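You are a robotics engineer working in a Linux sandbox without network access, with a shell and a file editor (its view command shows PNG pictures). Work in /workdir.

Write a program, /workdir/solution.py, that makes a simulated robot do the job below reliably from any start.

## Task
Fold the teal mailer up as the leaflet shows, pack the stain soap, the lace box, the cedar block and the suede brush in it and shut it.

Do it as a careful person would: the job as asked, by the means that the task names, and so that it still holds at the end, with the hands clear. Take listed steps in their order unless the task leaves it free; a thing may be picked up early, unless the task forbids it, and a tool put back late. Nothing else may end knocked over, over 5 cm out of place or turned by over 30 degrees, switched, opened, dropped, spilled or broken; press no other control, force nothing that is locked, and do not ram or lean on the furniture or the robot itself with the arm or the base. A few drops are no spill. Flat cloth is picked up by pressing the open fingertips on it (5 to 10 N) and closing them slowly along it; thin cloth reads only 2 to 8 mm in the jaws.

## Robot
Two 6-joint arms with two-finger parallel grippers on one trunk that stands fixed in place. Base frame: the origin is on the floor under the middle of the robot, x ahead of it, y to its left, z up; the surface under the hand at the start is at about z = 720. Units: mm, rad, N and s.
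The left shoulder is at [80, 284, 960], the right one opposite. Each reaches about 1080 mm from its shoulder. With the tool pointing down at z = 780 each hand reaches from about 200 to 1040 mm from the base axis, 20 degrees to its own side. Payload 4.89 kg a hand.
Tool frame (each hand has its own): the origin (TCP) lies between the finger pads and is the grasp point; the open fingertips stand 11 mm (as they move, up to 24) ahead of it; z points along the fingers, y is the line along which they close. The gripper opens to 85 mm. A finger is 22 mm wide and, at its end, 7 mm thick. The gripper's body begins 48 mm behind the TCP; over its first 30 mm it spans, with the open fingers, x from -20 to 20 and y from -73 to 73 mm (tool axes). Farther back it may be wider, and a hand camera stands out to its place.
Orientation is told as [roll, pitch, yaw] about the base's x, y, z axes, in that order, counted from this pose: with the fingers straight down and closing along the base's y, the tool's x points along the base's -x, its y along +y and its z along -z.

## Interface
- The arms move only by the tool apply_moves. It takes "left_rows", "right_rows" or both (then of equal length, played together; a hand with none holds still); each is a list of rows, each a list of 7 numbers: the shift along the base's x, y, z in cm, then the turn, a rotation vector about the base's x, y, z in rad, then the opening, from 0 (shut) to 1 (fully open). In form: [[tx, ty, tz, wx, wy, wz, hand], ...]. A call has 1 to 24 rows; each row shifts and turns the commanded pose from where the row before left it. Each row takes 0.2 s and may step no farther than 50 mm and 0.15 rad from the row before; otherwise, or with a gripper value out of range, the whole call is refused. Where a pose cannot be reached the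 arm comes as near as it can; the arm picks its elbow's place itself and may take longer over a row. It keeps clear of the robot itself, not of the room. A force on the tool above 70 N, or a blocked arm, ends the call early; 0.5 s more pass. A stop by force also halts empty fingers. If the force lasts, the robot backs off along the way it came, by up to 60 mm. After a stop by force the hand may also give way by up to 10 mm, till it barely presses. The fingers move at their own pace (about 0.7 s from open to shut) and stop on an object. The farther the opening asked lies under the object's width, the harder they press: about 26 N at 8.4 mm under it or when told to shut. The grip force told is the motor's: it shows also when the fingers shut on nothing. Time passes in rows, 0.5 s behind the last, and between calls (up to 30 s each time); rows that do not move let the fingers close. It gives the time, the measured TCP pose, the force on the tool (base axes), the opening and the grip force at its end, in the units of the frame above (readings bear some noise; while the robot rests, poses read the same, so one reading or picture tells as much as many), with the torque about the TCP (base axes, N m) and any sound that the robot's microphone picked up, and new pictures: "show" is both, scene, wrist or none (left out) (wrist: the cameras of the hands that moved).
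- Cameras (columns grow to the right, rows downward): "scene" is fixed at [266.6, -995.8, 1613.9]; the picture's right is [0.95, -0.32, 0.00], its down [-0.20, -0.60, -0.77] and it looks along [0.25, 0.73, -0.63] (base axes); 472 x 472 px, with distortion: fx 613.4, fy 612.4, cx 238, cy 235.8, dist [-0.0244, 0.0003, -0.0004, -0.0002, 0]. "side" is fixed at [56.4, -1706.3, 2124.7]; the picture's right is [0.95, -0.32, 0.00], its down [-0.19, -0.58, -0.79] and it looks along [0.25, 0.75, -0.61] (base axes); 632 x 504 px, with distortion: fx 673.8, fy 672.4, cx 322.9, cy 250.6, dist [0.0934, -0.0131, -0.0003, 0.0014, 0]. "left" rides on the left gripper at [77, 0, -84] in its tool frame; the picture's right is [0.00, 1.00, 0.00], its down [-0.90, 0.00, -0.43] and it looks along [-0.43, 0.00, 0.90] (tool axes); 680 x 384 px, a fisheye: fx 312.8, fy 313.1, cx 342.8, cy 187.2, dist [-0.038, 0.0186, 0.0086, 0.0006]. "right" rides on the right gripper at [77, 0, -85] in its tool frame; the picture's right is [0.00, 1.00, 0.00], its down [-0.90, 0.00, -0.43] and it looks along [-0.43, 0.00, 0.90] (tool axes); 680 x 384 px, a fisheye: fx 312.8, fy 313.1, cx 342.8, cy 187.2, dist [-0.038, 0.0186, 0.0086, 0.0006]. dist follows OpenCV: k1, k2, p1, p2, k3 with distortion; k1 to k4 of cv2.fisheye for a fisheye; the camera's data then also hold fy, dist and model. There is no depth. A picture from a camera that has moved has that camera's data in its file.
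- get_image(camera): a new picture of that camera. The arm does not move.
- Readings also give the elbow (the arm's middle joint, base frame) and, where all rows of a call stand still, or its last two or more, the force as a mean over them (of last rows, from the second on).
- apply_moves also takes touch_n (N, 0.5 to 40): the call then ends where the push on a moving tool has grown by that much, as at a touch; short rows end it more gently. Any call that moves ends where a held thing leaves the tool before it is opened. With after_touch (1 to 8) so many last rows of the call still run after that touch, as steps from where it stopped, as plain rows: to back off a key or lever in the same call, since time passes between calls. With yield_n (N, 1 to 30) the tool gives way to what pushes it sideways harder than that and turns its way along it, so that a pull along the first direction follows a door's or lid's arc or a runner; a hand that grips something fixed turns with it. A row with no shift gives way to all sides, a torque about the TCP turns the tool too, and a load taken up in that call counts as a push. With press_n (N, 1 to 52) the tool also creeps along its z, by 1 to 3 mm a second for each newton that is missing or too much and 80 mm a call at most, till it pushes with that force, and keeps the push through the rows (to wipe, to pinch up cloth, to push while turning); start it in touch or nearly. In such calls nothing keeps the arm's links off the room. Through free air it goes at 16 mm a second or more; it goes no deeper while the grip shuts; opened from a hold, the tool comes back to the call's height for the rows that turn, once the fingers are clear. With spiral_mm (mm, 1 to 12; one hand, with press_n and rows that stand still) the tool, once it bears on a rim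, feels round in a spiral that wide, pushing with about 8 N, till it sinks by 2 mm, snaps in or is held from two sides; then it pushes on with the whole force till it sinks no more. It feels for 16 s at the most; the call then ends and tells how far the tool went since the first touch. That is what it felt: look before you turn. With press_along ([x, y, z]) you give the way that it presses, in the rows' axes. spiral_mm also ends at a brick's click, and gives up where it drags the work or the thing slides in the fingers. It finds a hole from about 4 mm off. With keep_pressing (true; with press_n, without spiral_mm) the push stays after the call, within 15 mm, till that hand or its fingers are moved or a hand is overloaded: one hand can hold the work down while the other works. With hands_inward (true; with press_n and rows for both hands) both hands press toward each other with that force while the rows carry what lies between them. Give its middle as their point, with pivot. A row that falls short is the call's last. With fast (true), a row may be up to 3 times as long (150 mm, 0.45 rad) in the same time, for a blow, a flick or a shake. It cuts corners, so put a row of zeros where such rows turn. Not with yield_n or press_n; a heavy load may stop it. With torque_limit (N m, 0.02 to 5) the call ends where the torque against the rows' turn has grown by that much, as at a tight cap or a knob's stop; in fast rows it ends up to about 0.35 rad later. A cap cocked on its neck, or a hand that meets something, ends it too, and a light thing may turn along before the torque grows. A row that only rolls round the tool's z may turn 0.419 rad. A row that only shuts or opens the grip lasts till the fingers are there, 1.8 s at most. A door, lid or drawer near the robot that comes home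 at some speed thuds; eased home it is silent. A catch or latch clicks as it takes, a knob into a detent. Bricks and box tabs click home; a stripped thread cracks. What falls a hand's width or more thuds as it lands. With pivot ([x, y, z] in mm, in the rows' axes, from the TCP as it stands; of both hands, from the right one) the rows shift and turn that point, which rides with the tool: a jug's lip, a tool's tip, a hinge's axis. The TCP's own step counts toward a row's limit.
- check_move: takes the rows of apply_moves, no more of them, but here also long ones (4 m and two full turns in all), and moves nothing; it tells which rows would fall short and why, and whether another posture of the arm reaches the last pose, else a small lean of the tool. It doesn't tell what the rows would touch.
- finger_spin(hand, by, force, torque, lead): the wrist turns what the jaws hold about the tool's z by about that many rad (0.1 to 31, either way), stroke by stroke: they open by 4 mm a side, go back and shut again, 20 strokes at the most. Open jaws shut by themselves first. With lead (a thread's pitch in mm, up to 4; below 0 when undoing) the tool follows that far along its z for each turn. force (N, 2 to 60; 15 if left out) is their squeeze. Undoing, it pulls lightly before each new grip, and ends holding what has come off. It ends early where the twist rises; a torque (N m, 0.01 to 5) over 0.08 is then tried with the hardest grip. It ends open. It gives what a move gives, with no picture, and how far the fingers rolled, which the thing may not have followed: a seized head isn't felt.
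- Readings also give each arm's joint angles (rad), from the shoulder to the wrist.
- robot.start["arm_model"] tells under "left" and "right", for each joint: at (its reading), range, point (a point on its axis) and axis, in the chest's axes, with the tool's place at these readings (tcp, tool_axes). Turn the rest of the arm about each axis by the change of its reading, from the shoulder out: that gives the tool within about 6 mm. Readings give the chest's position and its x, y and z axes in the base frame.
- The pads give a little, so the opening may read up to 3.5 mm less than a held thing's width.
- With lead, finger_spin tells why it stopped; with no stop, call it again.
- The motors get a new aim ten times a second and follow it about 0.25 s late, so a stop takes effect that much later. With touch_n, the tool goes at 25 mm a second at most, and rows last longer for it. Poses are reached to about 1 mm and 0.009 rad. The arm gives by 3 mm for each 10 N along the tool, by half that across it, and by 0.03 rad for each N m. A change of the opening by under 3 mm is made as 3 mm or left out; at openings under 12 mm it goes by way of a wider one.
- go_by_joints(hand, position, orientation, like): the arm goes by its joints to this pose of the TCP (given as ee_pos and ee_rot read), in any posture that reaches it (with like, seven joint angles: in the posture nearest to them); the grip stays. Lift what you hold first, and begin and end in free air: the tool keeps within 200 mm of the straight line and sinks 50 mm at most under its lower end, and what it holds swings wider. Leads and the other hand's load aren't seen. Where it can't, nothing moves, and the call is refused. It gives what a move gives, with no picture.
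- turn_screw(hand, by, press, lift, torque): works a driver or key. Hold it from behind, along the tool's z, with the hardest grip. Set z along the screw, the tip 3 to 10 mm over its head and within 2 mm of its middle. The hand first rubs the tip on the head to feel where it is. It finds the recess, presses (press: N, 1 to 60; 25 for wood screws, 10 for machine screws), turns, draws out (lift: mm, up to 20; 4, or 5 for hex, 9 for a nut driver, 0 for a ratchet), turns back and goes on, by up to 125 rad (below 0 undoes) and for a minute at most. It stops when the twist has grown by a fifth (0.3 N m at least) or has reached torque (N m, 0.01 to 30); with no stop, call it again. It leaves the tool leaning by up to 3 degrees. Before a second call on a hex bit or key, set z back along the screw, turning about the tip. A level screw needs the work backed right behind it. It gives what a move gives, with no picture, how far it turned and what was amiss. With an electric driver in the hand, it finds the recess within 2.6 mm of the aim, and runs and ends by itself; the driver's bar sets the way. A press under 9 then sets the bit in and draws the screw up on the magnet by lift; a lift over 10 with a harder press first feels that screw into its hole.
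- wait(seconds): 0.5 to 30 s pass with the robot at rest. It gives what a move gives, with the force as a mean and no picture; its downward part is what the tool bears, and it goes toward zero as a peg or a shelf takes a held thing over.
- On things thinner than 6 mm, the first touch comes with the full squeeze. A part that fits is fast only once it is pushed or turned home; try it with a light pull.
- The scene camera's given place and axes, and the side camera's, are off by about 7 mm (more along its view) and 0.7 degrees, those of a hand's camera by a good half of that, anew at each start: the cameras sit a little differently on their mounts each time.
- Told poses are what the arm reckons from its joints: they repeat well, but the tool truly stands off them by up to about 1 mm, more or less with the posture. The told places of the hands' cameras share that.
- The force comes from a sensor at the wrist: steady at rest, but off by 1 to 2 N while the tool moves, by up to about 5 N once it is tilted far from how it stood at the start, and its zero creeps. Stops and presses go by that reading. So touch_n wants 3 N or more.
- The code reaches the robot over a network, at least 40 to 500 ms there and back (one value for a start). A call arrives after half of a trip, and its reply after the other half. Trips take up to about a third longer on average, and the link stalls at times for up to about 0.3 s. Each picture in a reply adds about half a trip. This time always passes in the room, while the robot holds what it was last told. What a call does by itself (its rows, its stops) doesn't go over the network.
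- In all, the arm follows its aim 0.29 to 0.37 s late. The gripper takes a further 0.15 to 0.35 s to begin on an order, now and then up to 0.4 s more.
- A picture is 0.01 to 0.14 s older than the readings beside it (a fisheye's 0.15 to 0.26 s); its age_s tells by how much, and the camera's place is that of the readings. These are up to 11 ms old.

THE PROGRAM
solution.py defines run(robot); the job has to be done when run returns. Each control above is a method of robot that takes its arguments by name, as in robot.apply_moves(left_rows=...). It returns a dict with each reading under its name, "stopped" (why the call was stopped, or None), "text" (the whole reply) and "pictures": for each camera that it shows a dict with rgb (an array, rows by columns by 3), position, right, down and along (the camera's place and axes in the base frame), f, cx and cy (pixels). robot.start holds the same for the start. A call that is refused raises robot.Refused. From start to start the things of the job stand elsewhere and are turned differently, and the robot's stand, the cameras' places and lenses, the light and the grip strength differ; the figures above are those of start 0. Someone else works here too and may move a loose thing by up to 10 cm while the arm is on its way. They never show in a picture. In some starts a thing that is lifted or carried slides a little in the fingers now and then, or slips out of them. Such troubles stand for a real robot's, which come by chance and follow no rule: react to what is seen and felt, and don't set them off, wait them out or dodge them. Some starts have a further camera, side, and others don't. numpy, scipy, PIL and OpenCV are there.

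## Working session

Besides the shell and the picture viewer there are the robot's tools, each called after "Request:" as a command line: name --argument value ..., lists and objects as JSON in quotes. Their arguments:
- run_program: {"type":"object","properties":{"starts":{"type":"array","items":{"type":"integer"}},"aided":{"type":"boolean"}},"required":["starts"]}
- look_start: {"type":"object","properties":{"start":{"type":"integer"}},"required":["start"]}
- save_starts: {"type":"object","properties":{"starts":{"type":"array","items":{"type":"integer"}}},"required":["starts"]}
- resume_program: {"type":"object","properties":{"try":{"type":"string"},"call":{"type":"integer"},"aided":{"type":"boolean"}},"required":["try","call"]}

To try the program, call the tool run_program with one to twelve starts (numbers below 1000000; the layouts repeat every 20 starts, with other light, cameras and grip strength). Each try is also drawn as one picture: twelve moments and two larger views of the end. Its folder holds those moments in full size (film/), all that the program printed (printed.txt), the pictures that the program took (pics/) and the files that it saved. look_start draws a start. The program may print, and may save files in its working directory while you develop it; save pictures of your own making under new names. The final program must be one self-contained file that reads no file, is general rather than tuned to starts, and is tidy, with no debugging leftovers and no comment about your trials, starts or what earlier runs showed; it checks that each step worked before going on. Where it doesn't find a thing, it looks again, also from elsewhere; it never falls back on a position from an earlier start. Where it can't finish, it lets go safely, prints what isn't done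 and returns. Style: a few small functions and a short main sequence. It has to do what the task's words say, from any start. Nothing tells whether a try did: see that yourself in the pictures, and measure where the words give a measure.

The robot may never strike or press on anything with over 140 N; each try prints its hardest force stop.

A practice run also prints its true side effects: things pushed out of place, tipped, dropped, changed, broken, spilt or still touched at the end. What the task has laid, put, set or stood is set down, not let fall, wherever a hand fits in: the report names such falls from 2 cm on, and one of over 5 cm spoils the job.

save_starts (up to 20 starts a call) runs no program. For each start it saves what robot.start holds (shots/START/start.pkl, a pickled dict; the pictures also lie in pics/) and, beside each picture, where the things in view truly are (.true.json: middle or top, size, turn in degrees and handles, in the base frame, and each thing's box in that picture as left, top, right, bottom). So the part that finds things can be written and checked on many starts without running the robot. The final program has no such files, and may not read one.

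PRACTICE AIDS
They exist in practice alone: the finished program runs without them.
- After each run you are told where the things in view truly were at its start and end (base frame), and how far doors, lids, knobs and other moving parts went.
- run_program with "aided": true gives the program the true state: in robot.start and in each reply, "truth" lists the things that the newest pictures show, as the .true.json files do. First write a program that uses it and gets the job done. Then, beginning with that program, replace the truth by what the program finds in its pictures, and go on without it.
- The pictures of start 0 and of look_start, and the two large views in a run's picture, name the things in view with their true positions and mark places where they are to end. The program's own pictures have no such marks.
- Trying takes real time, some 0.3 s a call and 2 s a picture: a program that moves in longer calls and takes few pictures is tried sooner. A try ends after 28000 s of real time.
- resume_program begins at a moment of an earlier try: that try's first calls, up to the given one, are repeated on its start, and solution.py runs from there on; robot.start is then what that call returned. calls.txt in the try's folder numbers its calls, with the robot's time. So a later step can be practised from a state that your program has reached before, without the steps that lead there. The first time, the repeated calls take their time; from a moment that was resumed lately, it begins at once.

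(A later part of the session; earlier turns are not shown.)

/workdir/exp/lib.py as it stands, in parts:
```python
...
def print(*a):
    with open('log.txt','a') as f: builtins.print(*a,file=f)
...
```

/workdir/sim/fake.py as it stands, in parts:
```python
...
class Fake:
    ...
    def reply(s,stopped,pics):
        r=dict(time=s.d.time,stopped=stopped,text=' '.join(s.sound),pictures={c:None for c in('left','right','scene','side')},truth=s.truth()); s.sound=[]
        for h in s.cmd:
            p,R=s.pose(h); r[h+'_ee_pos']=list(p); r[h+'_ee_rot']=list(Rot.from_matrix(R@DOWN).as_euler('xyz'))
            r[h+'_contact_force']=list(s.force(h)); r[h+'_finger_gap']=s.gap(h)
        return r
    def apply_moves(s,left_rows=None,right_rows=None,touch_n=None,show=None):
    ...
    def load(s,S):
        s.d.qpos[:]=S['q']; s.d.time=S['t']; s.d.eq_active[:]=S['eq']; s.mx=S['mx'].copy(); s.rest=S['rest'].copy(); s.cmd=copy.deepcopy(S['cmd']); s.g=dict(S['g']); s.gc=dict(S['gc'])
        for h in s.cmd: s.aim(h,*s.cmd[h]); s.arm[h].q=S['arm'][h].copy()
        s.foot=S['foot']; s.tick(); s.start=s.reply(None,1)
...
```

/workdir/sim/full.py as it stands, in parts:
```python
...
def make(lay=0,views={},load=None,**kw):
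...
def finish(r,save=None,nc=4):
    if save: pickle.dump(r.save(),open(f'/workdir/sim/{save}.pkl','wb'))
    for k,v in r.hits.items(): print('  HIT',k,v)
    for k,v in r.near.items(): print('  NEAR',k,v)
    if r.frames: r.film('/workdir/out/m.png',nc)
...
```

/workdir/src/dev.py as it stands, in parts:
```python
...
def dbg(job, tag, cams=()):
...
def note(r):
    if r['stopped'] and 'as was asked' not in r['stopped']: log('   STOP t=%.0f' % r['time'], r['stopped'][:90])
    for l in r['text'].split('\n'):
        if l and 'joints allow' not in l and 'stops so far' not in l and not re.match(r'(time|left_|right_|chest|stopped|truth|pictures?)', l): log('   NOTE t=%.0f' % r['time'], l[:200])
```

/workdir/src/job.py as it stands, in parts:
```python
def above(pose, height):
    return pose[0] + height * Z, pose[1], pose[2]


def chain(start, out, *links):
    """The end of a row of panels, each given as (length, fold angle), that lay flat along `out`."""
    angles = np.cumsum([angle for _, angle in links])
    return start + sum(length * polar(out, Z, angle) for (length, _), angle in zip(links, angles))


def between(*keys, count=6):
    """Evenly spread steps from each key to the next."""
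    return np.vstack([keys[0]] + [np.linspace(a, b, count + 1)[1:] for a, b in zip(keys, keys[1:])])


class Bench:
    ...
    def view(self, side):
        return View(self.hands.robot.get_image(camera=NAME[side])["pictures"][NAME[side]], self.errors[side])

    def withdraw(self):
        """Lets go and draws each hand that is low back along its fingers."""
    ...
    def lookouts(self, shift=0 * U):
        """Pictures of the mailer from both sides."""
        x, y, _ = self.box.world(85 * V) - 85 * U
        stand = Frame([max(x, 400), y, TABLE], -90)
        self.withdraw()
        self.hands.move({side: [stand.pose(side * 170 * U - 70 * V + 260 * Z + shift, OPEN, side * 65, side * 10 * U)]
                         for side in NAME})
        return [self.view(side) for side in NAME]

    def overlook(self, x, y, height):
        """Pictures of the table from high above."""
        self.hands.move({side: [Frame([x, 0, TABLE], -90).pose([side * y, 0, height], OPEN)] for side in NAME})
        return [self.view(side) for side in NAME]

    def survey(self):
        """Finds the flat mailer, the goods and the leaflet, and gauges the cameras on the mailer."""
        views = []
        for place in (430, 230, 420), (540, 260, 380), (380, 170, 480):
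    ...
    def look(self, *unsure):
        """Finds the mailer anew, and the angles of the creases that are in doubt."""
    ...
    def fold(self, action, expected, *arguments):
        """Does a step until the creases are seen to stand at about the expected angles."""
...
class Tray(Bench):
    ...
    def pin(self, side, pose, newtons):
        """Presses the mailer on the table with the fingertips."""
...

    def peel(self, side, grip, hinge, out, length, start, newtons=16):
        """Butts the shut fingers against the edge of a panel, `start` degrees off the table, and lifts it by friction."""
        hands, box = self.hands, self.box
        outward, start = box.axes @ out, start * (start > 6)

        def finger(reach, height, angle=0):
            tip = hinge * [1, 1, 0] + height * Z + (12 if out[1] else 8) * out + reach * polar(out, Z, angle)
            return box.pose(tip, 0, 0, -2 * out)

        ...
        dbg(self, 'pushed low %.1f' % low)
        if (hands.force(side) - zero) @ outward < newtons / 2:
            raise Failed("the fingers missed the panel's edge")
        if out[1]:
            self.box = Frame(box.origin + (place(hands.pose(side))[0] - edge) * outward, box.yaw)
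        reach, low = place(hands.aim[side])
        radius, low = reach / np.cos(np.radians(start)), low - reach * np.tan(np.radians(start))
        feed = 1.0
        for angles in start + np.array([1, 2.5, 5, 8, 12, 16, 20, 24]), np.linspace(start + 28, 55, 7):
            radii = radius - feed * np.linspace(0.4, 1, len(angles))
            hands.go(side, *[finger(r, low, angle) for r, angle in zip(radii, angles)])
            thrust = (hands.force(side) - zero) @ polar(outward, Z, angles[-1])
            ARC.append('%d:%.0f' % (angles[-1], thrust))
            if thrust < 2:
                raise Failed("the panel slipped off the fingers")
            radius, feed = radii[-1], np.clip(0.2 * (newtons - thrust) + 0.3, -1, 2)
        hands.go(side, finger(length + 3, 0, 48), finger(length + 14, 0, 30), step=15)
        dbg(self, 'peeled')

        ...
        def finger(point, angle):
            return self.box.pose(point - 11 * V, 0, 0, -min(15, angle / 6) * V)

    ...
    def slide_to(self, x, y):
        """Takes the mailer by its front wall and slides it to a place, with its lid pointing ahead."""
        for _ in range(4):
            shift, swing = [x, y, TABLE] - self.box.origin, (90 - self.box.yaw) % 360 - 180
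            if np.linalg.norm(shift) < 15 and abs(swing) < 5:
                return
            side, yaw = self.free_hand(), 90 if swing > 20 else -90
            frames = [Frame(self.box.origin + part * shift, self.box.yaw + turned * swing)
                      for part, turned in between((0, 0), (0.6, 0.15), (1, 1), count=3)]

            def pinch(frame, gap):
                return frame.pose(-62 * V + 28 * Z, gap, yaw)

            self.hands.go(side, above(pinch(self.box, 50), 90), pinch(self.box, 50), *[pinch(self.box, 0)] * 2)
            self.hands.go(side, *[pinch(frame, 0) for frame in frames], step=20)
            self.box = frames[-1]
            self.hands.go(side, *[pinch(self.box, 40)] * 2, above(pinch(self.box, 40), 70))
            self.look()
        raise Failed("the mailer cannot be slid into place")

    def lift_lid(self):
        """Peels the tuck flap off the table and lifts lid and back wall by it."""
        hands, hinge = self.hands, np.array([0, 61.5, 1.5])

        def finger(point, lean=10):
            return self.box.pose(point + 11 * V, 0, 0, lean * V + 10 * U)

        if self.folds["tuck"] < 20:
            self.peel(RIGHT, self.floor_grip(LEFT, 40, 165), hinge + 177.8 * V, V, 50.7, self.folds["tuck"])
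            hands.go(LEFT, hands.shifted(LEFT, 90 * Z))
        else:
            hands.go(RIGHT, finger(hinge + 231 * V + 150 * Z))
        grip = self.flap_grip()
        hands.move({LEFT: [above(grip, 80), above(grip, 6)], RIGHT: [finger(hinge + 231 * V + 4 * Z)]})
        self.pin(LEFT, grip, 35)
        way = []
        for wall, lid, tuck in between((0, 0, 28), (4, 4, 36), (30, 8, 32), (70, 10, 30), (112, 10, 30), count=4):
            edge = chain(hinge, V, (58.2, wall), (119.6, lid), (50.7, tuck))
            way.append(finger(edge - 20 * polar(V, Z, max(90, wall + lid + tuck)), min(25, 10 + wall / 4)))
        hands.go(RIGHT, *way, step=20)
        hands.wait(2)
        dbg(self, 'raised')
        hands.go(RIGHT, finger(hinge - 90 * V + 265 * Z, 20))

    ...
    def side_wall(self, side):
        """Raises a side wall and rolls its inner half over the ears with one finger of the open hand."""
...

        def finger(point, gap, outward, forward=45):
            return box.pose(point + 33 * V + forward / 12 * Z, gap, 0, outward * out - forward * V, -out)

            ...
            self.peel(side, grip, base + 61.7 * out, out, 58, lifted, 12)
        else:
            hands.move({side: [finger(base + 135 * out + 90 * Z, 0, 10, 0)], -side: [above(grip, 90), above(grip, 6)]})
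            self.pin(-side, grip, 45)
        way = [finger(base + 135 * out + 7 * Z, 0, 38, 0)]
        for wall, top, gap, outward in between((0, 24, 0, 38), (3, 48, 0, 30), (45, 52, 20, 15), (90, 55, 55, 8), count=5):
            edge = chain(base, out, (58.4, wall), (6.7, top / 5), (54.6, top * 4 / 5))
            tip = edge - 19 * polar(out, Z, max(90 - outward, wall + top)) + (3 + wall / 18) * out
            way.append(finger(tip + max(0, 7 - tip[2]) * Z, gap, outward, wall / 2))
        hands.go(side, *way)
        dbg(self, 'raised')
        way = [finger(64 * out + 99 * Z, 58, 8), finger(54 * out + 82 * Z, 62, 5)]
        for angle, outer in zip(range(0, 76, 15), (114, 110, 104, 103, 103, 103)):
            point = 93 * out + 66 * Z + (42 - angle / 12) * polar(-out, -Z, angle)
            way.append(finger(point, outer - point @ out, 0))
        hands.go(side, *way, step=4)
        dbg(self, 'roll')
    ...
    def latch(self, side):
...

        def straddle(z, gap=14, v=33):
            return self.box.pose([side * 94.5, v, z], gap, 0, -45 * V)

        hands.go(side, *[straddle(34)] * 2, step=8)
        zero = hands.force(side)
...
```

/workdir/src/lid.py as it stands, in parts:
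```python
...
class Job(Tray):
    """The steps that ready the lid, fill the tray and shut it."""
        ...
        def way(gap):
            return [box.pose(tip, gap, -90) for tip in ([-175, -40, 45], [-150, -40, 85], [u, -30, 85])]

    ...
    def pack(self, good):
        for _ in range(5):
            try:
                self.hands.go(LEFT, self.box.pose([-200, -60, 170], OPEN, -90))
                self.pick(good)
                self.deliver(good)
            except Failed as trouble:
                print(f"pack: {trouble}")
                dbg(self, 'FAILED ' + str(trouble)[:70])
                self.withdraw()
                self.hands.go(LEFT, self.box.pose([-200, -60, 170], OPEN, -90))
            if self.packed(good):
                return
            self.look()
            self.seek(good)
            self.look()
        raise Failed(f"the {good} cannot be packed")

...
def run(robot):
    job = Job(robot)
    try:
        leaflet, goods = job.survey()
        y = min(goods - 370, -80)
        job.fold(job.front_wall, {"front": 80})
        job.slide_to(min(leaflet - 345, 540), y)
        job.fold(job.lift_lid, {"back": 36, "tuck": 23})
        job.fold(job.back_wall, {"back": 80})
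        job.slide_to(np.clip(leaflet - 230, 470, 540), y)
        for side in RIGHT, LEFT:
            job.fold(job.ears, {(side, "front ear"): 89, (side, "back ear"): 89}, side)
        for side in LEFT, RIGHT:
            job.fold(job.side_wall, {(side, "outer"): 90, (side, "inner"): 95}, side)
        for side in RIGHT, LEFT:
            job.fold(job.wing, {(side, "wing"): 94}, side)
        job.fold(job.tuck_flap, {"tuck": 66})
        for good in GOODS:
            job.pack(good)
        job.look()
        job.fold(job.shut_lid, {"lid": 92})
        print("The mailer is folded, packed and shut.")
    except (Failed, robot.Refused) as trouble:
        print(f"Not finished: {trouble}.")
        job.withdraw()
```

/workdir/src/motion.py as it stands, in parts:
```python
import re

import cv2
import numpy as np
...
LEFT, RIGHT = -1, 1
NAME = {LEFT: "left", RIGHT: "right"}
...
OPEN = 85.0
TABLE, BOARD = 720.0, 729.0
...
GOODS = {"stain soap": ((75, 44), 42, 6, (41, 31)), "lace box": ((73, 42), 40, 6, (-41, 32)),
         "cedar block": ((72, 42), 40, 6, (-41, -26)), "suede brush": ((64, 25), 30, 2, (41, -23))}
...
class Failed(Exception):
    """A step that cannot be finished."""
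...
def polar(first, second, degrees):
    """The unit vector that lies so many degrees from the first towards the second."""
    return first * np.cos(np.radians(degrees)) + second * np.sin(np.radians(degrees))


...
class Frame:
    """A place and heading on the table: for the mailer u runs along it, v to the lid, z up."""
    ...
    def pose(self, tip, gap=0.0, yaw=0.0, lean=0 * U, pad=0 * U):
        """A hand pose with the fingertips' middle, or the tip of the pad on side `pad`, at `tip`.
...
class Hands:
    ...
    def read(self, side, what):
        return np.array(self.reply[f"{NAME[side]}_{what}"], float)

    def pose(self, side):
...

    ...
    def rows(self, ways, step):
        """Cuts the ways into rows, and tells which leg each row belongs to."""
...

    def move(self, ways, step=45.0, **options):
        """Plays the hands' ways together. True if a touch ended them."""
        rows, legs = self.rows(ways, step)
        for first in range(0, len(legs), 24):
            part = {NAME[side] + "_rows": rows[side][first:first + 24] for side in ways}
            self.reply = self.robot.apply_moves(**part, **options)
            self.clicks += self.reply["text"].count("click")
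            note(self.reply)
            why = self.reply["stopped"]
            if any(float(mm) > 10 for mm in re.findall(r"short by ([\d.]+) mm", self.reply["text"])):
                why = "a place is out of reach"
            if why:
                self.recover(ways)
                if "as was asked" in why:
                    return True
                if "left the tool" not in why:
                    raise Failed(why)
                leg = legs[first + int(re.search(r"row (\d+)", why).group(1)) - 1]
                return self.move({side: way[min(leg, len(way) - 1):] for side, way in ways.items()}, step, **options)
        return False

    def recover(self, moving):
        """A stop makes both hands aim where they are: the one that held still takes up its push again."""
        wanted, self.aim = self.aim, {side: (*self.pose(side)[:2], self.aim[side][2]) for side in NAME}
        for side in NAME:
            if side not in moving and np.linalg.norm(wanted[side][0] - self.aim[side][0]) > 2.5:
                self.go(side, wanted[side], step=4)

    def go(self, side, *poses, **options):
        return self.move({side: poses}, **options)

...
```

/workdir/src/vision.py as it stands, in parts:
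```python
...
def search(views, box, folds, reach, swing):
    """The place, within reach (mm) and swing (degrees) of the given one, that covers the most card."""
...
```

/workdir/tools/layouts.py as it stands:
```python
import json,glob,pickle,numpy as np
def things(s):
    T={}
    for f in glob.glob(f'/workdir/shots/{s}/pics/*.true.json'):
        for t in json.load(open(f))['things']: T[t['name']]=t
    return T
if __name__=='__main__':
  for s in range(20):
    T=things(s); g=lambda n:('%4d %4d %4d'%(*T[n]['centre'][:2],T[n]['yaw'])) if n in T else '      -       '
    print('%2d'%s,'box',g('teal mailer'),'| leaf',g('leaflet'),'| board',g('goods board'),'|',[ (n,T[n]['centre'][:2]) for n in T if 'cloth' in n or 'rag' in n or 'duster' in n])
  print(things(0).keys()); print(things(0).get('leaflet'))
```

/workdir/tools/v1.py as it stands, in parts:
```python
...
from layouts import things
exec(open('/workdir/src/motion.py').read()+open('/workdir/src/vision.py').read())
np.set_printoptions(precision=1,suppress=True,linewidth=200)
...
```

```bash
cd /workdir && python3 - <<'E'
s=open('src/motion.py').read()
a=s.index('    def move(self'); b=s.index('    def recover(self')
s=s[:a]+'''    def move(self, ways, step=45.0, **options):
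        """Plays the hands' ways together. True if a touch ended them."""
        (rows, legs), done = self.rows(ways, step), 0
        while done < len(legs):
            self.reply = self.robot.apply_moves(**{NAME[side] + "_rows": rows[side][done:done + 24] for side in ways}, **options)
            self.clicks += self.reply["text"].count("click")
            note(self.reply)
            why = self.reply["stopped"]
            short = re.search(r"row (\\d+):.*short by ([\\d.]+) mm", self.reply["text"])
            if not why and (not short or float(short.group(2)) < 3):
                done += int(short.group(1)) if short else 24
                continue
            self.recover(ways if why else NAME)
            if why and "as was asked" in why:
                return True
            if not why or "left the tool" not in why:
                raise Failed(why or "a place is out of reach")
            leg = legs[done + int(re.search(r"row (\\d+)", why).group(1)) - 1]
            return self.move({side: way[min(leg, len(way) - 1):] for side, way in ways.items()}, step, **options)
        return False

'''+s[b:]
s=s.replace("self.recover(ways if why else NAME)","self.recover(ways, why)")
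a=s.index('    def recover(self'); b=s.index('    def go(self')
s=s[:a]+'''    def settle(self, *sides):
        """Takes the measured poses as the hands' aims."""
        self.aim.update({side: (*self.pose(side)[:2], self.aim[side][2]) for side in sides})

    def recover(self, moving, stopped):
        """A stop makes both hands aim where they are: the one that held still takes up its push again."""
        wanted = dict(self.aim)
        self.settle(*(NAME if stopped else moving))
        for side in NAME:
            if side not in moving and np.linalg.norm(wanted[side][0] - self.aim[side][0]) > 2.5:
                self.go(side, wanted[side], step=4)

'''+s[b:]
s=s.replace("import re\n","import re\nfrom contextlib import suppress\n")
open('src/motion.py','w').write(s)

s=open('src/job.py').read()
s=s.replace('''                         for side in NAME})
        return [self.view(side) for side in NAME]

    def overlook''','''                         for side in NAME})
        views = [self.view(side) for side in NAME]
        self.hands.settle(*[side for side in NAME if np.abs(self.hands.pose(side)[1] - self.hands.aim[side][1]).max() > 0.025])
        return views

    def stand_aside(self, side, *ys):
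        """Takes an idle hand out of the way of work at these places."""
        y = -side * (max(-side * y for y in ys) + 330)
        self.hands.go(side, Frame([380, y, TABLE], -90).pose(260 * Z, OPEN, side * 65, side * 10 * U))

    def overlook''')
s=s.replace('''            self.hands.go(side, above(pinch(self.box, 50), 90)''','''            self.stand_aside(-side, self.box.origin[1], y)
            self.hands.go(side, above(pinch(self.box, 50), 90)''')
s=s.replace('''        def finger(point, gap, outward, forward=45):
            return box.pose(point + 33 * V + forward / 12 * Z, gap, 0, outward * out - forward * V, -out)''','''        def finger(point, gap, outward, forward=24):
            return box.pose(point + 25 * V + forward / 24 * Z, gap, 0, outward * out - forward * V, -out)''')
s=s.replace("gap, outward, wall / 2))","gap, outward, wall / 3.75))")
s=s.replace('''        def straddle(z, gap=14, v=33):
            return self.box.pose([side * 94.5, v, z], gap, 0, -45 * V)

        hands.go(side, *[straddle(34)] * 2, step=8)''','''        def straddle(z, gap=14, v=33, lean=45):
            return self.box.pose([side * 94.5, v, z], gap, 0, -lean * V)

        hands.go(side, *[straddle(31, 14, 25, 24)] * 2, straddle(33, 14, 29, 35), straddle(34), step=8)''')
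open('src/job.py','w').write(s)

s=open('src/lid.py').read()
s=s.replace('''            try:
                self.hands.go(LEFT, self.box.pose([-200''','''            try:
                self.stand_aside(RIGHT, self.box.origin[1])
                self.hands.go(LEFT, self.box.pose([-200''')
s=s.replace('''        job.withdraw()
''','''        with suppress(Failed, robot.Refused):
            job.withdraw()
''')
s=s.replace('{(side, "front ear"): 89, (side, "back ear"): 89}','{(side, "front ear"): 89, (side, "back ear"): 89}')
s=s.replace('{"back": 36, "tuck": 23}','{"back": 50, "tuck": 23}')
open('src/lid.py','w').write(s)
E
cat > tools/state.py <<'E'
"""state.py RUNDIR LOOKNO -> writes exp/state.py, prints the call to resume at"""
import sys,pickle,glob,numpy as np
D=glob.glob('/workdir/runs/'+sys.argv[1])[0]; L=pickle.load(open(f'{D}/look{int(sys.argv[2]):03d}.pkl','rb'))
G={}
for f in sorted(glob.glob(D+'/look*.pkl')):
    X=pickle.load(open(f,'rb'))
    if X['t']<=L['t']: G.update({k:(t['centre'][:2]+[746],t['yaw']%180-180) for k,t in X['truth'].items() if k in('stain soap','lace box','cedar block','suede brush')})
open('/workdir/exp/state.py','w').write(f'''
def restored(robot):
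    j = Job(robot); j.box = Frame({L['box'][0].tolist()}, {float(L['box'][1])}); j.folds = { {k:round(float(v),1) for k,v in L['folds'].items()} }
    for s, e in { {k:v.round(3).tolist() for k,v in L['errors'].items()} }.items(): j.errors[s][:] = e
    j.goods = {{g: Frame(*p) for g, p in {G}.items()}}
    return j
''')
C=[l.split() for l in open(D+'/calls.txt') if l[0].isdigit()]
k=max(i for i,c in enumerate(C) if float(c[1])<=L['t']+.06); print(C[k-1:k+4], len(G),'goods')
E
cat > mk <<'E'
#!/bin/bash
cd /workdir; cat src/motion.py src/vision.py src/job.py src/lid.py src/dev.py ${1:+exp/state.py exp/$1.py} > solution.py; python3 -m py_compile solution.py
E
python3 tools/state.py 035_start14 9
cat > exp/h1.py <<'E'
ONLY=('LIW','LOW','LWT','RIW','ROW','RWT','LID','TF','LLW','RLW')
DBG={'raised':('right','left'),'roll':('right','left'),'palm':('right','left')}
def run(robot):
    job=restored(robot)
    try:
        for side in LEFT, RIGHT:
            job.side_wall(side); job.look((side,'outer'))
        for side in RIGHT, LEFT:
            job.fold(job.wing, {(side, "wing"): 94}, side)
        job.fold(job.tuck_flap, {"tuck": 66})
        for good in GOODS:
            job.pack(good)
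        job.look()
        job.fold(job.shut_lid, {"lid": 92})
    except Failed as e:
        dbg(job,'END %s'%e,('left','right','scene'))
E
./mk h1
```

```text
[['139', '316.9', 's', 'apply_moves'], ['140', '320.2', 's', 'apply_moves'], ['141', '320.6', 's', 'get_image'], ['142', '321.1', 's', 'get_image'], ['143', '325.5', 's', 'apply_moves']] 4 goods
```

Request:
resume_program --try "035_start14" --call 142 --aided true

```text
start 14: the program ran to its end; ended at 366 s after 24 calls; force stops 1, the hardest at 70 N; side effects: parcel is still touched; parcel left back ear is still touched; parcel left inner is still touched; picture: runs/036_start14/film.png
truly, at the start (base frame, mm): teal mailer middle [484.0, 30.0, 721.0], turned -177.0 degrees; stain soap middle [469.0, 281.0, 738.0], turned -68.0 degrees; teal mailer inside top [484.0, 26.0, 723.0], turned -177.0 degrees; lace box middle [537.0, 313.0, 737.0], turned -74.0 degrees; cedar block middle [609.0, 329.0, 737.0], turned -68.0 degrees; suede brush middle [677.0, 361.0, 737.0], turned -74.0 degrees; teal mailer left back ear middle [610.0, -53.0, 721.0], turned to 0.0 degrees (shut 90.0, open 0.0); leaflet middle [852.0, -68.0, 853.0], turned -89.0 degrees; teal mailer left lid wing middle [600.0, -146.0, 721.0], turned to 0.0 degrees (shut 90.0, open 0.0); teal mailer left wall top middle [644.0, 37.0, 721.0], turned to 0.0 degrees (shut 90.0, open 0.0); teal mailer left outer wall middle [611.0, 36.0, 721.0], turned to 0.0 degrees (shut 90.0, open 0.0); teal mailer left inner wall middle [675.0, 39.0, 721.0], turned to 0.0 degrees (shut 90.0, open 0.0); teal mailer back wall middle [488.0, -60.0, 721.0], turned to -0.0 degrees (shut 90.0, open 0.0); goods board middle [573.0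, 321.0, 724.0], turned -71.0 degrees; teal mailer lid middle [492.0, -149.0, 721.0], turned to 0.0 degrees (shut 90.0, open 0.0); teal mailer left front ear middle [602.0, 125.0, 721.0], turned to -0.0 degrees (shut 90.0, open 0.0)
truly, at the end (base frame, mm): teal mailer middle [534.0, -108.0, 721.0], turned -89.0 degrees; stain soap middle [469.0, 281.0, 738.0], turned -68.0 degrees; teal mailer inside top [538.0, -107.0, 723.0], turned -89.0 degrees; lace box middle [537.0, 313.0, 737.0], turned -74.0 degrees; cedar block middle [609.0, 329.0, 737.0], turned -68.0 degrees; suede brush middle [677.0, 361.0, 737.0], turned -74.0 degrees; teal mailer left inner wall middle [533.0, 30.0, 762.0], turned to 113.2 degrees (shut 90.0, open 0.0); teal mailer left back ear middle [573.0, -3.0, 753.0], turned to 69.5 degrees (shut 90.0, open 0.0); teal mailer left outer wall middle [533.0, 18.0, 731.0], turned to 18.7 degrees (shut 90.0, open 0.0); teal mailer left front ear middle [494.0, -7.0, 753.0], turned to 77.6 degrees (shut 90.0, open 0.0); teal mailer left wall top middle [533.0, 49.0, 742.0], turned to 7.7 degrees (shut 90.0, open 0.0); teal mailer front wall middle [468.0, -108.0, 750.0], turned to 80.8 degrees (shut 90.0, open 0.0); teal mailer right front ear middle [497.0, -202.0, 753.0], turned to 92.0 degrees (shut 90.0, open 0.0); teal mailer back wall middle [600.0, -107.0, 750.0], turned to 81.6 degrees (shut 90.0, open 0.0); teal mailer right back ear middle [574.0, -202.0, 753.0], turned to 89.0 degrees (shut 90.0, open 0.0); teal mailer left lid wing middle [610.0, 2.0, 840.0], turned to 1.0 degrees (shut 90.0, open 0.0)
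truly, parts that move: teal mailer left back ear turns from 90 (shut) to 0 (open) degrees: 0 at the start, -6.7 to 157.7 on the way, 69.5 at the end; teal mailer left lid wing turns from 90 (shut) to 0 (open) degrees: 0 at the start, 0 to 1 on the way, 1 at the end; teal mailer left wall top turns from 90 (shut) to 0 (open) degrees: 0 at the start, -0.4 to 13.7 on the way, 7.7 at the end; teal mailer left outer wall turns from 90 (shut) to 0 (open) degrees: 0 at the start, 0 to 67.6 on the way, 18.7 at the end; teal mailer left inner wall turns from 90 (shut) to 0 (open) degrees: 0 at the start, 0 to 114.6 on the way, 113.2 at the end; teal mailer back wall turns from 90 (shut) to 0 (open) degrees: -0 at the start, -0 to 138.9 on the way, 81.6 at the end; teal mailer lid turns from 90 (shut) to 0 (open) degrees: 0 at the start, 0 to 12.2 on the way, 2.3 at the end; teal mailer left front ear turns from 90 (shut) to 0 (open) degrees: -0 at the start, -2.5 to 160.4 on the way, 77.6 at the end
```

```bash
cd /workdir; W=185 ./lg
```

```text
== 036_start14
 pushed low -1.1 t=339 |l [-224 0 0] F[-11 1 3] g0 |r [30 -2 7] F[2 -7 43] g22 
 peeled t=347 |l [-230 0 36] F[1 0 0] g0 |r [30 -2 7] F[2 -7 43] g21 24:14 55:14
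 raised t=352 |l [-103 26 85] F[-1 0 2] g56 |r [34 -1 7] F[7 -6 43] g21 |box [4.5 1.9] -0.1 LIW=75 LOW=68 LWT=12
 roll t=359 |l [-99 26 58] F[-22 -6 56] g29 |r [34 -1 7] F[9 -4 42] g21 |box [4.5 1.9] -0.1 LIW=108 LOW=42 LWT=14
 STOP t=362 stopped in row 6 (left hand): the force on the tool passed its limit at 70 N (the readings
 END stopped in row 6 (left hand): the force on the tool passed its limit at 70 N (the readings are from after the stop); the commanded pose is now the measured one t=364 |l [-104 27 56
```

```bash
cd /workdir && grep -E " 34[5-9]\." runs/036_start14/calls.txt; cat > exp/h2.py <<'E'
ONLY=('LIW','LOW','LWT','RIW','ROW','RWT')
def run(robot):
    job=restored(robot); hands=job.hands; box=job.box; side=-1; out=side*U; base=98.3*out+1.5*Z
    def finger(point, gap, outward, forward=24):
        return box.pose(point + 25 * V + forward / 24 * Z, gap, 0, outward * out - forward * V, -out)
    way = [finger(base + 135 * out + 7 * Z, 0, 38, 0)]
    for wall, top, gap, outward in between((0, 24, 0, 38), (3, 48, 0, 30), (45, 52, 20, 15), (90, 55, 55, 8), count=5):
        edge = chain(base, out, (58.4, wall), (6.7, top / 5), (54.6, top * 4 / 5))
        tip = edge - 19 * polar(out, Z, max(90 - outward, wall + top)) + (3 + wall / 18) * out
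        way.append(finger(tip + max(0, 7 - tip[2]) * Z, gap, outward, wall / 3.75))
    for k,w in enumerate(way):
        hands.go(side,w); dbg(job,'r%d'%k,('right','left') if k%2==0 or k<7 else ())
E
./mk h2
```

```text
155 346.6 s apply_moves
```

Request:
resume_program --try "036_start14" --call 155 --aided true

```text
start 14: the program ran to its end; ended at 387 s after 41 calls; force stops 0; side effects: parcel is still touched; parcel left inner is still touched; picture: runs/037_start14/film.png
truly, at the start (base frame, mm): teal mailer middle [484.0, 30.0, 721.0], turned -177.0 degrees; stain soap middle [469.0, 281.0, 738.0], turned -68.0 degrees; teal mailer inside top [484.0, 26.0, 723.0], turned -177.0 degrees; lace box middle [537.0, 313.0, 737.0], turned -74.0 degrees; cedar block middle [609.0, 329.0, 737.0], turned -68.0 degrees; suede brush middle [677.0, 361.0, 737.0], turned -74.0 degrees; teal mailer left back ear middle [610.0, -53.0, 721.0], turned to 0.0 degrees (shut 90.0, open 0.0); leaflet middle [852.0, -68.0, 853.0], turned -89.0 degrees; teal mailer left lid wing middle [600.0, -146.0, 721.0], turned to 0.0 degrees (shut 90.0, open 0.0); teal mailer left wall top middle [644.0, 37.0, 721.0], turned to 0.0 degrees (shut 90.0, open 0.0); teal mailer left outer wall middle [611.0, 36.0, 721.0], turned to 0.0 degrees (shut 90.0, open 0.0); teal mailer left inner wall middle [675.0, 39.0, 721.0], turned to 0.0 degrees (shut 90.0, open 0.0); teal mailer back wall middle [488.0, -60.0, 721.0], turned to -0.0 degrees (shut 90.0, open 0.0); goods board middle [573.0, 321.0, 724.0], turned -71.0 degrees; teal mailer lid middle [492.0, -149.0, 721.0], turned to 0.0 degrees (shut 90.0, open 0.0); teal mailer left front ear middle [602.0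, 125.0, 721.0], turned to -0.0 degrees (shut 90.0, open 0.0)
truly, at the end (base frame, mm): teal mailer middle [530.0, -95.0, 721.0], turned -90.0 degrees; stain soap middle [469.0, 281.0, 738.0], turned -68.0 degrees; teal mailer inside top [534.0, -95.0, 723.0], turned -90.0 degrees; lace box middle [537.0, 313.0, 737.0], turned -74.0 degrees; cedar block middle [609.0, 329.0, 737.0], turned -68.0 degrees; suede brush middle [677.0, 361.0, 737.0], turned -74.0 degrees; teal mailer left inner wall middle [531.0, 42.0, 792.0], turned to 63.1 degrees (shut 90.0, open 0.0); teal mailer left lid wing middle [608.0, 14.0, 840.0], turned to 1.0 degrees (shut 90.0, open 0.0); teal mailer right front ear middle [491.0, -188.0, 753.0], turned to 92.2 degrees (shut 90.0, open 0.0); teal mailer right back ear middle [569.0, -190.0, 753.0], turned to 89.2 degrees (shut 90.0, open 0.0); teal mailer left wall top middle [531.0, 50.0, 763.0], turned to 5.2 degrees (shut 90.0, open 0.0); teal mailer front wall middle [464.0, -94.0, 750.0], turned to 80.8 degrees (shut 90.0, open 0.0); teal mailer left back ear middle [569.0, -1.0, 753.0], turned to 92.8 degrees (shut 90.0, open 0.0); teal mailer back wall middle [596.0, -95.0, 750.0], turned to 81.1 degrees (shut 90.0, open 0.0); teal mailer left outer wall middle [531.0, 26.0, 741.0], turned to 41.7 degrees (shut 90.0, open 0.0); teal mailer left front ear middle [492.0, -2.0, 753.0], turned to 94.5 degrees (shut 90.0, open 0.0)
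truly, parts that move: teal mailer left back ear turns from 90 (shut) to 0 (open) degrees: 0 at the start, 0 to 92.9 on the way, 92.8 at the end; teal mailer left lid wing turns from 90 (shut) to 0 (open) degrees: 0 at the start, 0 to 1 on the way, 1 at the end; teal mailer left wall top turns from 90 (shut) to 0 (open) degrees: 0 at the start, -0.3 to 11.3 on the way, 5.2 at the end; teal mailer left outer wall turns from 90 (shut) to 0 (open) degrees: 0 at the start, 0 to 56 on the way, 41.7 at the end; teal mailer left inner wall turns from 90 (shut) to 0 (open) degrees: 0 at the start, 0 to 77.4 on the way, 63.1 at the end; teal mailer back wall turns from 90 (shut) to 0 (open) degrees: -0 at the start, -0 to 81.3 on the way, 81.1 at the end; teal mailer lid turns from 90 (shut) to 0 (open) degrees: 0 at the start, 0 to 2.3 on the way, 2.2 at the end; teal mailer left front ear turns from 90 (shut) to 0 (open) degrees: -0 at the start, -0 to 94.6 on the way, 94.5 at the end
```

```bash
cd /workdir && W=185 ./lg | sed 's/|r.*g2[0-9]//'; ls runs/037_start14/pics | head -40 | tr '\n' ' '
```

```text
== 037_start14
 r0 t=349 |l [-234 25 9] F[1 0 0] g0  |box [0.5 0.9] -0.1 LIW=20
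 r1 t=351 |l [-215 28 16] F[-31 0 15] g0  |box [5.5 1.8] -0.1 LIW=27
 r2 t=353 |l [-212 28 21] F[-27 1 16] g0  |box [5.5 1.8] -0.1 LIW=33
 r3 t=355 |l [-209 28 27] F[-24 1 18] g0  |box [5.5 1.8] -0.1 LIW=39
 r4 t=358 |l [-204 28 32] F[-21 0 19] g0  |box [5.5 1.8] -0.1 LIW=45
 r5 t=360 |l [-200 28 37] F[-17 1 19] g0  |box [5.5 1.8] -0.1 LIW=51
 r6 t=362 |l [-196 28 39] F[-14 2 18] g0  |box [5.5 1.8] -0.1 LIW=56
 r7 t=365 |l [-186 26 47] F[-2 2 2] g4  
 r8 t=367 |l [-180 25 57] F[-1 0 0] g7  |box [5.5 1.8] -0.1 LIW=59 LOW=7 LWT=10
 r9 t=370 |l [-172 25 66] F[-1 -1 -1] g12  
 r10 t=372 |l [-164 25 75] F[-1 0 -1] g16  |box [5.5 1.8] -0.1 LIW=62 LOW=21 LWT=11
 r11 t=374 |l [-155 25 82] F[-1 1 0] g20  
 r12 t=376 |l [-145 25 87] F[-2 0 0] g26  |box [5.5 1.8] -0.1 LIW=67 LOW=35 LWT=11
 r13 t=379 |l [-134 26 90] F[-1 0 1] g34  
 r14 t=381 |l [-124 26 90] F[-1 0 1] g41  |box [5.5 1.8] -0.1 LIW=73 LOW=50 LWT=11
 r15 t=384 |l [-114 25 88] F[-1 1 1] g48  
 r16 t=386 |l [-104 26 85] F[-1 0 1] g55  |box [5.5 1.8] -0.1 LIW=63 LOW=42 LWT=5
194_right.json 194_right.png 195_left.json 195_left.png 197_right.json 197_right.png 198_left.json 198_left.png 200_right.json 200_right.png 201_left.json 201_left.png 203_right.json 203_right.png 204_left.json 204_left.png 207_right.json 207_right.png 208_left.json 208_left.png 210_right.json 210_right.png 211_left.json 211_left.png 213_right.json 213_right.png 214_left.json 214_left.png 217_right.json 217_right.png 218_left.json 218_left.png 221_right.json 221_right.png 222_left.json 222_left.png 226_right.json 226_right.png 227_left.json 227_left.png 
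```

```bash
cd /workdir && python3 - <<'E'
import cv2,numpy as np
D='runs/037_start14/pics/'
a=[cv2.resize(cv2.imread(D+f'{n}_left.png')[170:384,220:470],None,fx=2,fy=2,interpolation=cv2.INTER_CUBIC) for n in (195,198,214)]
cv2.imwrite('out/m.png',np.hstack(a))
E
```

```text
(no output)
```

View /workdir/out/m.png

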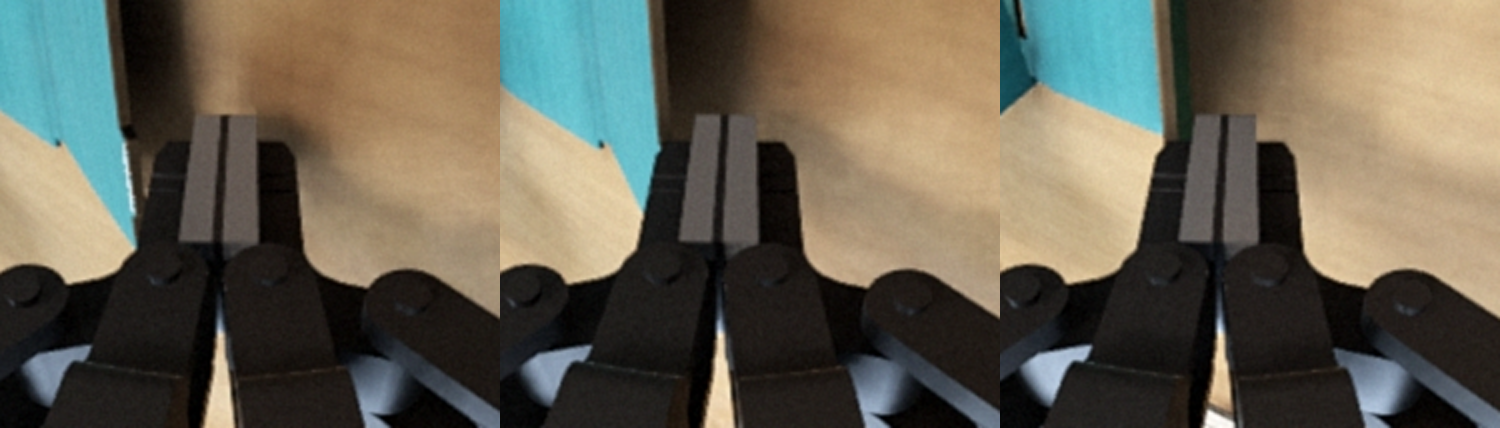

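```bash
cd /workdir && python3 - <<'E'
s=open('src/job.py').read()
a=s.index('        def finger(point, gap, outward, forward=24):'); b=s.index("        dbg(self, 'raised')\n        way = [finger(64")
s=s[:a]+'''        def finger(point, gap, outward, risen=1):
            return box.pose(point + risen * (25 * V + Z), gap, 0, outward * out - 24 * risen * V, -out)

        lifted = sum(self.folds[side, part] for part in ("outer", "top", "inner"))
        if lifted < 27:
            self.peel(side, grip, base + 61.7 * out, out, 58, lifted, 12, 68)
        else:
            hands.move({side: [finger(base + 145 * out + 90 * Z, 0, 10, 0)], -side: [above(grip, 90), above(grip, 6)]})
            self.pin(-side, grip, 45)
        way = [finger(base + 142 * out + 3 * Z, 0, 22, 0)]
        for wall, top, gap, outward in between((0, 28, 0, 22), (3, 42, 0, 22), (45, 45, 20, 15), (90, 52, 55, 8), count=5):
            # The flap's edge has to stay above the shoulder on the finger's back.
            edge = chain(base, out, (58.4, wall), (6.7, top / 5), (54.6, top * 4 / 5))
            shoulder = edge - 14 * polar(out, Z, max(90 - outward, wall + top))
            tip = shoulder - 7 * polar(Z, out, outward) + 16 * polar(out, -Z, outward)
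            way.append(finger(tip + max(0, 4.5 - tip[2]) * Z, gap, outward, (wall / 90) ** 2))
        hands.go(side, *way)
'''+s[b:]
s=s.replace("start, newtons=16):","start, newtons=16, end=55):")
s=s.replace("np.linspace(start + 28, 55, 7)","np.linspace(start + 28, end, 8)")
s=s.replace("hands.go(side, finger(length + 3, 0, 48), finger(length + 14, 0, 30), step=15)","hands.go(side, finger(length + 3, 0, end - 7), finger(length + 16 + 8 * abs(out[0]), 0, 32), step=15)")
open('src/job.py','w').write(s)
s=open('sim/fake.py').read()
if 'shd' not in s:
    s=s.replace("""                vs=[(xx""","""                x+=G(k+'shd',f'type="box" pos="0 {t*.0115} -.022" size=".008 .0045 .015"')
                vs=[(xx""")
    open('sim/fake.py','w').write(s)
E
cd sim; cat > u2.py <<'E'
from full import *
G,r=make(0,load='st_side_wall-1',views={k:[(0,0,(-120,0,60),1.4)] for k in('raised','roll','palm')}); j=job(G,r); G['ONLY']=('LIW','LOW','LWT','RIW','ROW','RWT'); h=j.hands
am=r.apply_moves
def one(left_rows=None,right_rows=None,**k):
    if r.tag.startswith('peeled') and left_rows and not right_rows:
        for row in left_rows:
            h.reply=o=am(left_rows=[row],**k); t=r.tag; G['dbg'](j,t)
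        return o
    return am(left_rows,right_rows,**k)
r.apply_moves=one
try: j.side_wall(-1)
finally: finish(r)
E
python3 u2.py 2>&1| sed 's/\[ */[/g; s/  */ /g; s/|r.*|box/|/' | cut -c1-150
```

```text
 pushed low -0.6 t=199 |l [-221 0 0] F[-11 1 3] g0 | [0.5 -0. ] 0.0 
 peeled t=205 |l [-237 0 44] F[0 0 0] g0 | [1. -0.] -0.0 LIW=29 24:18 68:17
 peeled t=206 |l [-239 0 30] F[0 0 0] g0 | [1. -0.] -0.0 LIW=29
 peeled t=206 |l [-240 0 18] F[0 0 0] g0 | [1. -0.] -0.0 LIW=29
 peeled t=207 |l [-241 1 5] F[0 0 0] g0 | [1. -0.] -0.0 LIW=29
 peeled t=208 |l [-219 0 5] F[0 0 0] g0 | [1. -0.] -0.0 LIW=29
 peeled t=208 |l [-217 0 6] F[0 0 0] g0 | [1. -0.] -0.0 LIW=29
 peeled t=209 |l [-215 0 9] F[-1 0 0] g0 | [1. -0.] -0.0 LIW=29 LWT=2
 peeled t=210 |l [-213 0 13] F[-1 0 0] g0 | [1. -0.] -0.0 LIW=30 LOW=2 LWT=3
 peeled t=211 |l [-211 0 16] F[-1 0 0] g0 | [1. -0.] -0.0 LIW=32 LOW=3 LWT=4
 peeled t=211 |l [-209 1 19] F[-1 0 0] g0 | [1. -0.] -0.0 LIW=34 LOW=4 LWT=4
 peeled t=212 |l [-204 0 33] F[-1 0 -1] g4 | [1. -0.] -0.0 LIW=40 LOW=10 LWT=6
 peeled t=213 |l [-196 2 47] F[-1 0 -1] g8 | [1. -0.] -0.0 LIW=45 LOW=16 LWT=6
 peeled t=213 |l [-187 2 58] F[-1 0 -1] g12 | [1. 0.] -0.0 LIW=48 LOW=24 LWT=6
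 peeled t=214 |l [-178 4 68] F[-1 0 0] g16 | [1. 0.] -0.0 LIW=49 LOW=31 LWT=6
 peeled t=215 |l [-167 6 75] F[-1 0 0] g20 | [1. 0.] -0.0 LIW=51 LOW=39 LWT=7
 peeled t=215 |l [-156 9 82] F[-1 0 0] g27 | [1. 0.] -0.0 LIW=53 LOW=47 LWT=7
 peeled t=216 |l [-143 13 85] F[-1 0 1] g34 | [1. 0.] -0.0 LIW=54 LOW=56 LWT=8
 peeled t=217 |l [-132 16 86] F[-2 -1 2] g41 | [1. 0.1] -0.0 LIW=58 LOW=63 LWT=9
 peeled t=218 |l [-119 21 85] F[-1 -1 3] g48 | [1. 0.1] -0.0 LIW=61 LOW=73 LWT=10
 peeled t=218 |l [-107 26 80] F[-1 -1 3] g55 | [1. 0.1] -0.1 LIW=65 LOW=81 LWT=13
 raised t=218 |l [-107 26 80] F[-1 -1 3] g55 | [1. 0.1] -0.1 LIW=65 LOW=81 LWT=13
 roll t=224 |l [-88 25 36] F[26 -1 11] g26 | [-0.4 0.1] 0.1 LIW=114 LOW=89 LWT=36
 palm t=232 |l [-95 32 13] F[0 0 35] g15 | [-1.7 2.5] -1.4 LIW=85 LOW=89 LWT=91
 NOTE t=233 click, click
 seat t=233 |l [-96 32 13] F[-10 0 35] g10 | [-1.5 2.4] -1.4 LIW=90 LOW=90 LWT=91 CLICK
 HIT ('roll', 'left wall top', 'left palm') 30.3
 HIT ('roll', 'left outer wall', 'left alink') 3.8
 HIT ('palm', 'left wall top', 'left palm') 21.4
 HIT ('seat', 'left wall top', 'left palm') 26.1
```

```bash
cd /workdir && python3 - <<'E'
s=open('src/job.py').read()
s=s.replace("for wall, top, gap, outward in between((0, 28, 0, 22), (3, 42, 0, 22), (45, 45, 20, 15), (90, 52, 55, 8), count=5):",
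"keys = (0, 26, 0, 22, 14), (3, 44, 0, 22, 14), (40, 52, 15, 15, 18), (90, 55, 55, 8, 26)\n        for wall, top, gap, outward, depth in between(*keys, count=5):")
s=s.replace("shoulder = edge - 14 *","shoulder = edge - depth *").replace("lifted, 12, 68)","lifted, 12, 62)").replace("if lifted < 27","if lifted < 25")
open('src/job.py','w').write(s)
E
cd sim; python3 u2.py 2>&1| sed 's/\[ */[/g; s/  */ /g; s/|r.*|box/|/' | cut -c1-150 | awk 'NR<3||NR%2==0||NR>20'; cd ..; ./mk h1
```

```text
 pushed low -0.6 t=199 |l [-221 0 0] F[-11 1 3] g0 | [0.5 -0. ] 0.0 
 peeled t=205 |l [-237 0 44] F[0 0 0] g0 | [1.1 -0. ] -0.0 LIW=25 24:18 62:17
 peeled t=206 |l [-240 0 18] F[0 0 0] g0 | [1. -0.] -0.0 LIW=25
 peeled t=208 |l [-219 0 5] F[0 0 0] g0 | [1. -0.] -0.0 LIW=25
 peeled t=209 |l [-215 0 9] F[-2 0 0] g0 | [1. -0.] -0.0 LIW=26 LOW=2 LWT=3
 peeled t=211 |l [-211 0 17] F[-1 0 0] g0 | [1. -0.] -0.0 LIW=31 LOW=3 LWT=4
 peeled t=212 |l [-202 0 33] F[-1 0 -1] g3 | [1. -0.] -0.0 LIW=39 LOW=11 LWT=6
 peeled t=213 |l [-185 1 54] F[-2 0 0] g9 | [1. 0.] -0.0 LIW=46 LOW=24 LWT=7
 peeled t=215 |l [-167 5 68] F[-2 0 1] g15 | [1.1 0. ] -0.0 LIW=51 LOW=37 LWT=8
 peeled t=216 |l [-146 12 77] F[-2 -1 2] g31 | [1.1 0.1] -0.0 LIW=53 LOW=56 LWT=9
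 peeled t=218 |l [-125 20 76] F[-1 -1 5] g47 | [1.1 0.1] -0.1 LIW=57 LOW=76 LWT=12
 peeled t=218 |l [-116 26 72] F[-1 -1 5] g55 | [1.1 0.1] -0.1 LIW=58 LOW=85 LWT=22
 raised t=218 |l [-116 26 72] F[-1 -1 5] g55 | [1.1 0.1] -0.1 LIW=58 LOW=85 LWT=22
 roll t=225 |l [-87 25 37] F[27 0 14] g27 | [-0.4 0.1] 0.1 LIW=112 LOW=89 LWT=37
 palm t=232 |l [-95 32 13] F[-1 0 37] g15 | [-1.8 2.4] -1.3 LIW=85 LOW=89 LWT=91
 NOTE t=233 click, click
 seat t=233 |l [-96 32 13] F[-10 0 36] g10 | [-1.5 2.4] -1.4 LIW=90 LOW=90 LWT=91 CLICK
 HIT ('roll', 'left wall top', 'left palm') 32.5
 HIT ('roll', 'left outer wall', 'left alink') 5.3
 HIT ('palm', 'left wall top', 'left palm') 26.6
 HIT ('palm', 'left outer wall', 'left alink') 1.3
 HIT ('seat', 'left wall top', 'left palm') 26.9
```

Request:
resume_program --try "035_start14" --call 142 --aided true

```text
start 14: the program ran to its end; ended at 759 s after 240 calls; force stops 0; side effects: none; picture: runs/038_start14/film.png
truly, at the start (base frame, mm): teal mailer middle [484.0, 30.0, 721.0], turned -177.0 degrees; stain soap middle [469.0, 281.0, 738.0], turned -68.0 degrees; teal mailer inside top [484.0, 26.0, 723.0], turned -177.0 degrees; lace box middle [537.0, 313.0, 737.0], turned -74.0 degrees; cedar block middle [609.0, 329.0, 737.0], turned -68.0 degrees; suede brush middle [677.0, 361.0, 737.0], turned -74.0 degrees; teal mailer left back ear middle [610.0, -53.0, 721.0], turned to 0.0 degrees (shut 90.0, open 0.0); leaflet middle [852.0, -68.0, 853.0], turned -89.0 degrees; teal mailer left lid wing middle [600.0, -146.0, 721.0], turned to 0.0 degrees (shut 90.0, open 0.0); teal mailer left wall top middle [644.0, 37.0, 721.0], turned to 0.0 degrees (shut 90.0, open 0.0); teal mailer left outer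 wall middle [611.0, 36.0, 721.0], turned to 0.0 degrees (shut 90.0, open 0.0); teal mailer left inner wall middle [675.0, 39.0, 721.0], turned to 0.0 degrees (shut 90.0, open 0.0); teal mailer back wall middle [488.0, -60.0, 721.0], turned to -0.0 degrees (shut 90.0, open 0.0); goods board middle [573.0, 321.0, 724.0], turned -71.0 degrees; teal mailer lid middle [492.0, -149.0, 721.0], turned to 0.0 degrees (shut 90.0, open 0.0); teal mailer left front ear middle [602.0, 125.0, 721.0], turned to -0.0 degrees (shut 90.0, open 0.0)
truly, at the end (base frame, mm): teal mailer middle [548.0, -94.0, 721.0], turned -94.0 degrees; stain soap middle [577.0, -135.0, 732.0], turned -94.0 degrees; teal mailer inside top [552.0, -94.0, 723.0], turned -94.0 degrees; lace box middle [584.0, -57.0, 731.0], turned -94.0 degrees; teal mailer left wall top middle [555.0, 1.0, 779.0], turned to 92.5 degrees (shut 90.0, open 0.0); teal mailer right wall top middle [541.0, -189.0, 780.0], turned to 84.2 degrees (shut 90.0, open 0.0); teal mailer left front ear middle [520.0, 3.0, 750.0], turned to 89.5 degrees (shut 90.0, open 0.0); teal mailer left lid wing middle [553.0, -8.0, 758.0], turned to 93.3 degrees (shut 90.0, open 0.0); teal mailer right front ear middle [507.0, -186.0, 750.0], turned to 89.5 degrees (shut 90.0, open 0.0); teal mailer right lid wing middle [541.0, -176.0, 759.0], turned to 103.7 degrees (shut 90.0, open 0.0); teal mailer left outer wall middle [555.0, 4.0, 751.0], turned to 89.5 degrees (shut 90.0, open 0.0); teal mailer right outer wall middle [541.0, -192.0, 751.0], turned to 89.5 degrees (shut 90.0, open 0.0); teal mailer left inner wall middle [554.0, -3.0, 751.0], turned to 86.8 degrees (shut 90.0, open 0.0); teal mailer right inner wall middle [541.0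, -185.0, 752.0], turned to 95.0 degrees (shut 90.0, open 0.0); teal mailer right back ear middle [575.0, -191.0, 749.0], turned to 89.6 degrees (shut 90.0, open 0.0); teal mailer left back ear middle [588.0, -2.0, 749.0], turned to 89.6 degrees (shut 90.0, open 0.0)
truly, parts that move: teal mailer left back ear turns from 90 (shut) to 0 (open) degrees: 0 at the start, 0 to 92.9 on the way, 89.6 at the end; teal mailer left lid wing turns from 90 (shut) to 0 (open) degrees: 0 at the start, -1.3 to 164.3 on the way, 93.3 at the end; teal mailer left wall top turns from 90 (shut) to 0 (open) degrees: 0 at the start, -0.3 to 92.7 on the way, 92.5 at the end; teal mailer left outer wall turns from 90 (shut) to 0 (open) degrees: 0 at the start, 0 to 90.4 on the way, 89.5 at the end; teal mailer left inner wall turns from 90 (shut) to 0 (open) degrees: 0 at the start, 0 to 127.1 on the way, 86.8 at the end; teal mailer back wall turns from 90 (shut) to 0 (open) degrees: -0 at the start, -0 to 91.2 on the way, 91.2 at the end; teal mailer lid turns from 90 (shut) to 0 (open) degrees: 0 at the start, -35.8 to 88.7 on the way, 88.5 at the end; teal mailer left front ear turns from 90 (shut) to 0 (open) degrees: -0 at the start, -0 to 94.6 on the way, 89.5 at the end
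```

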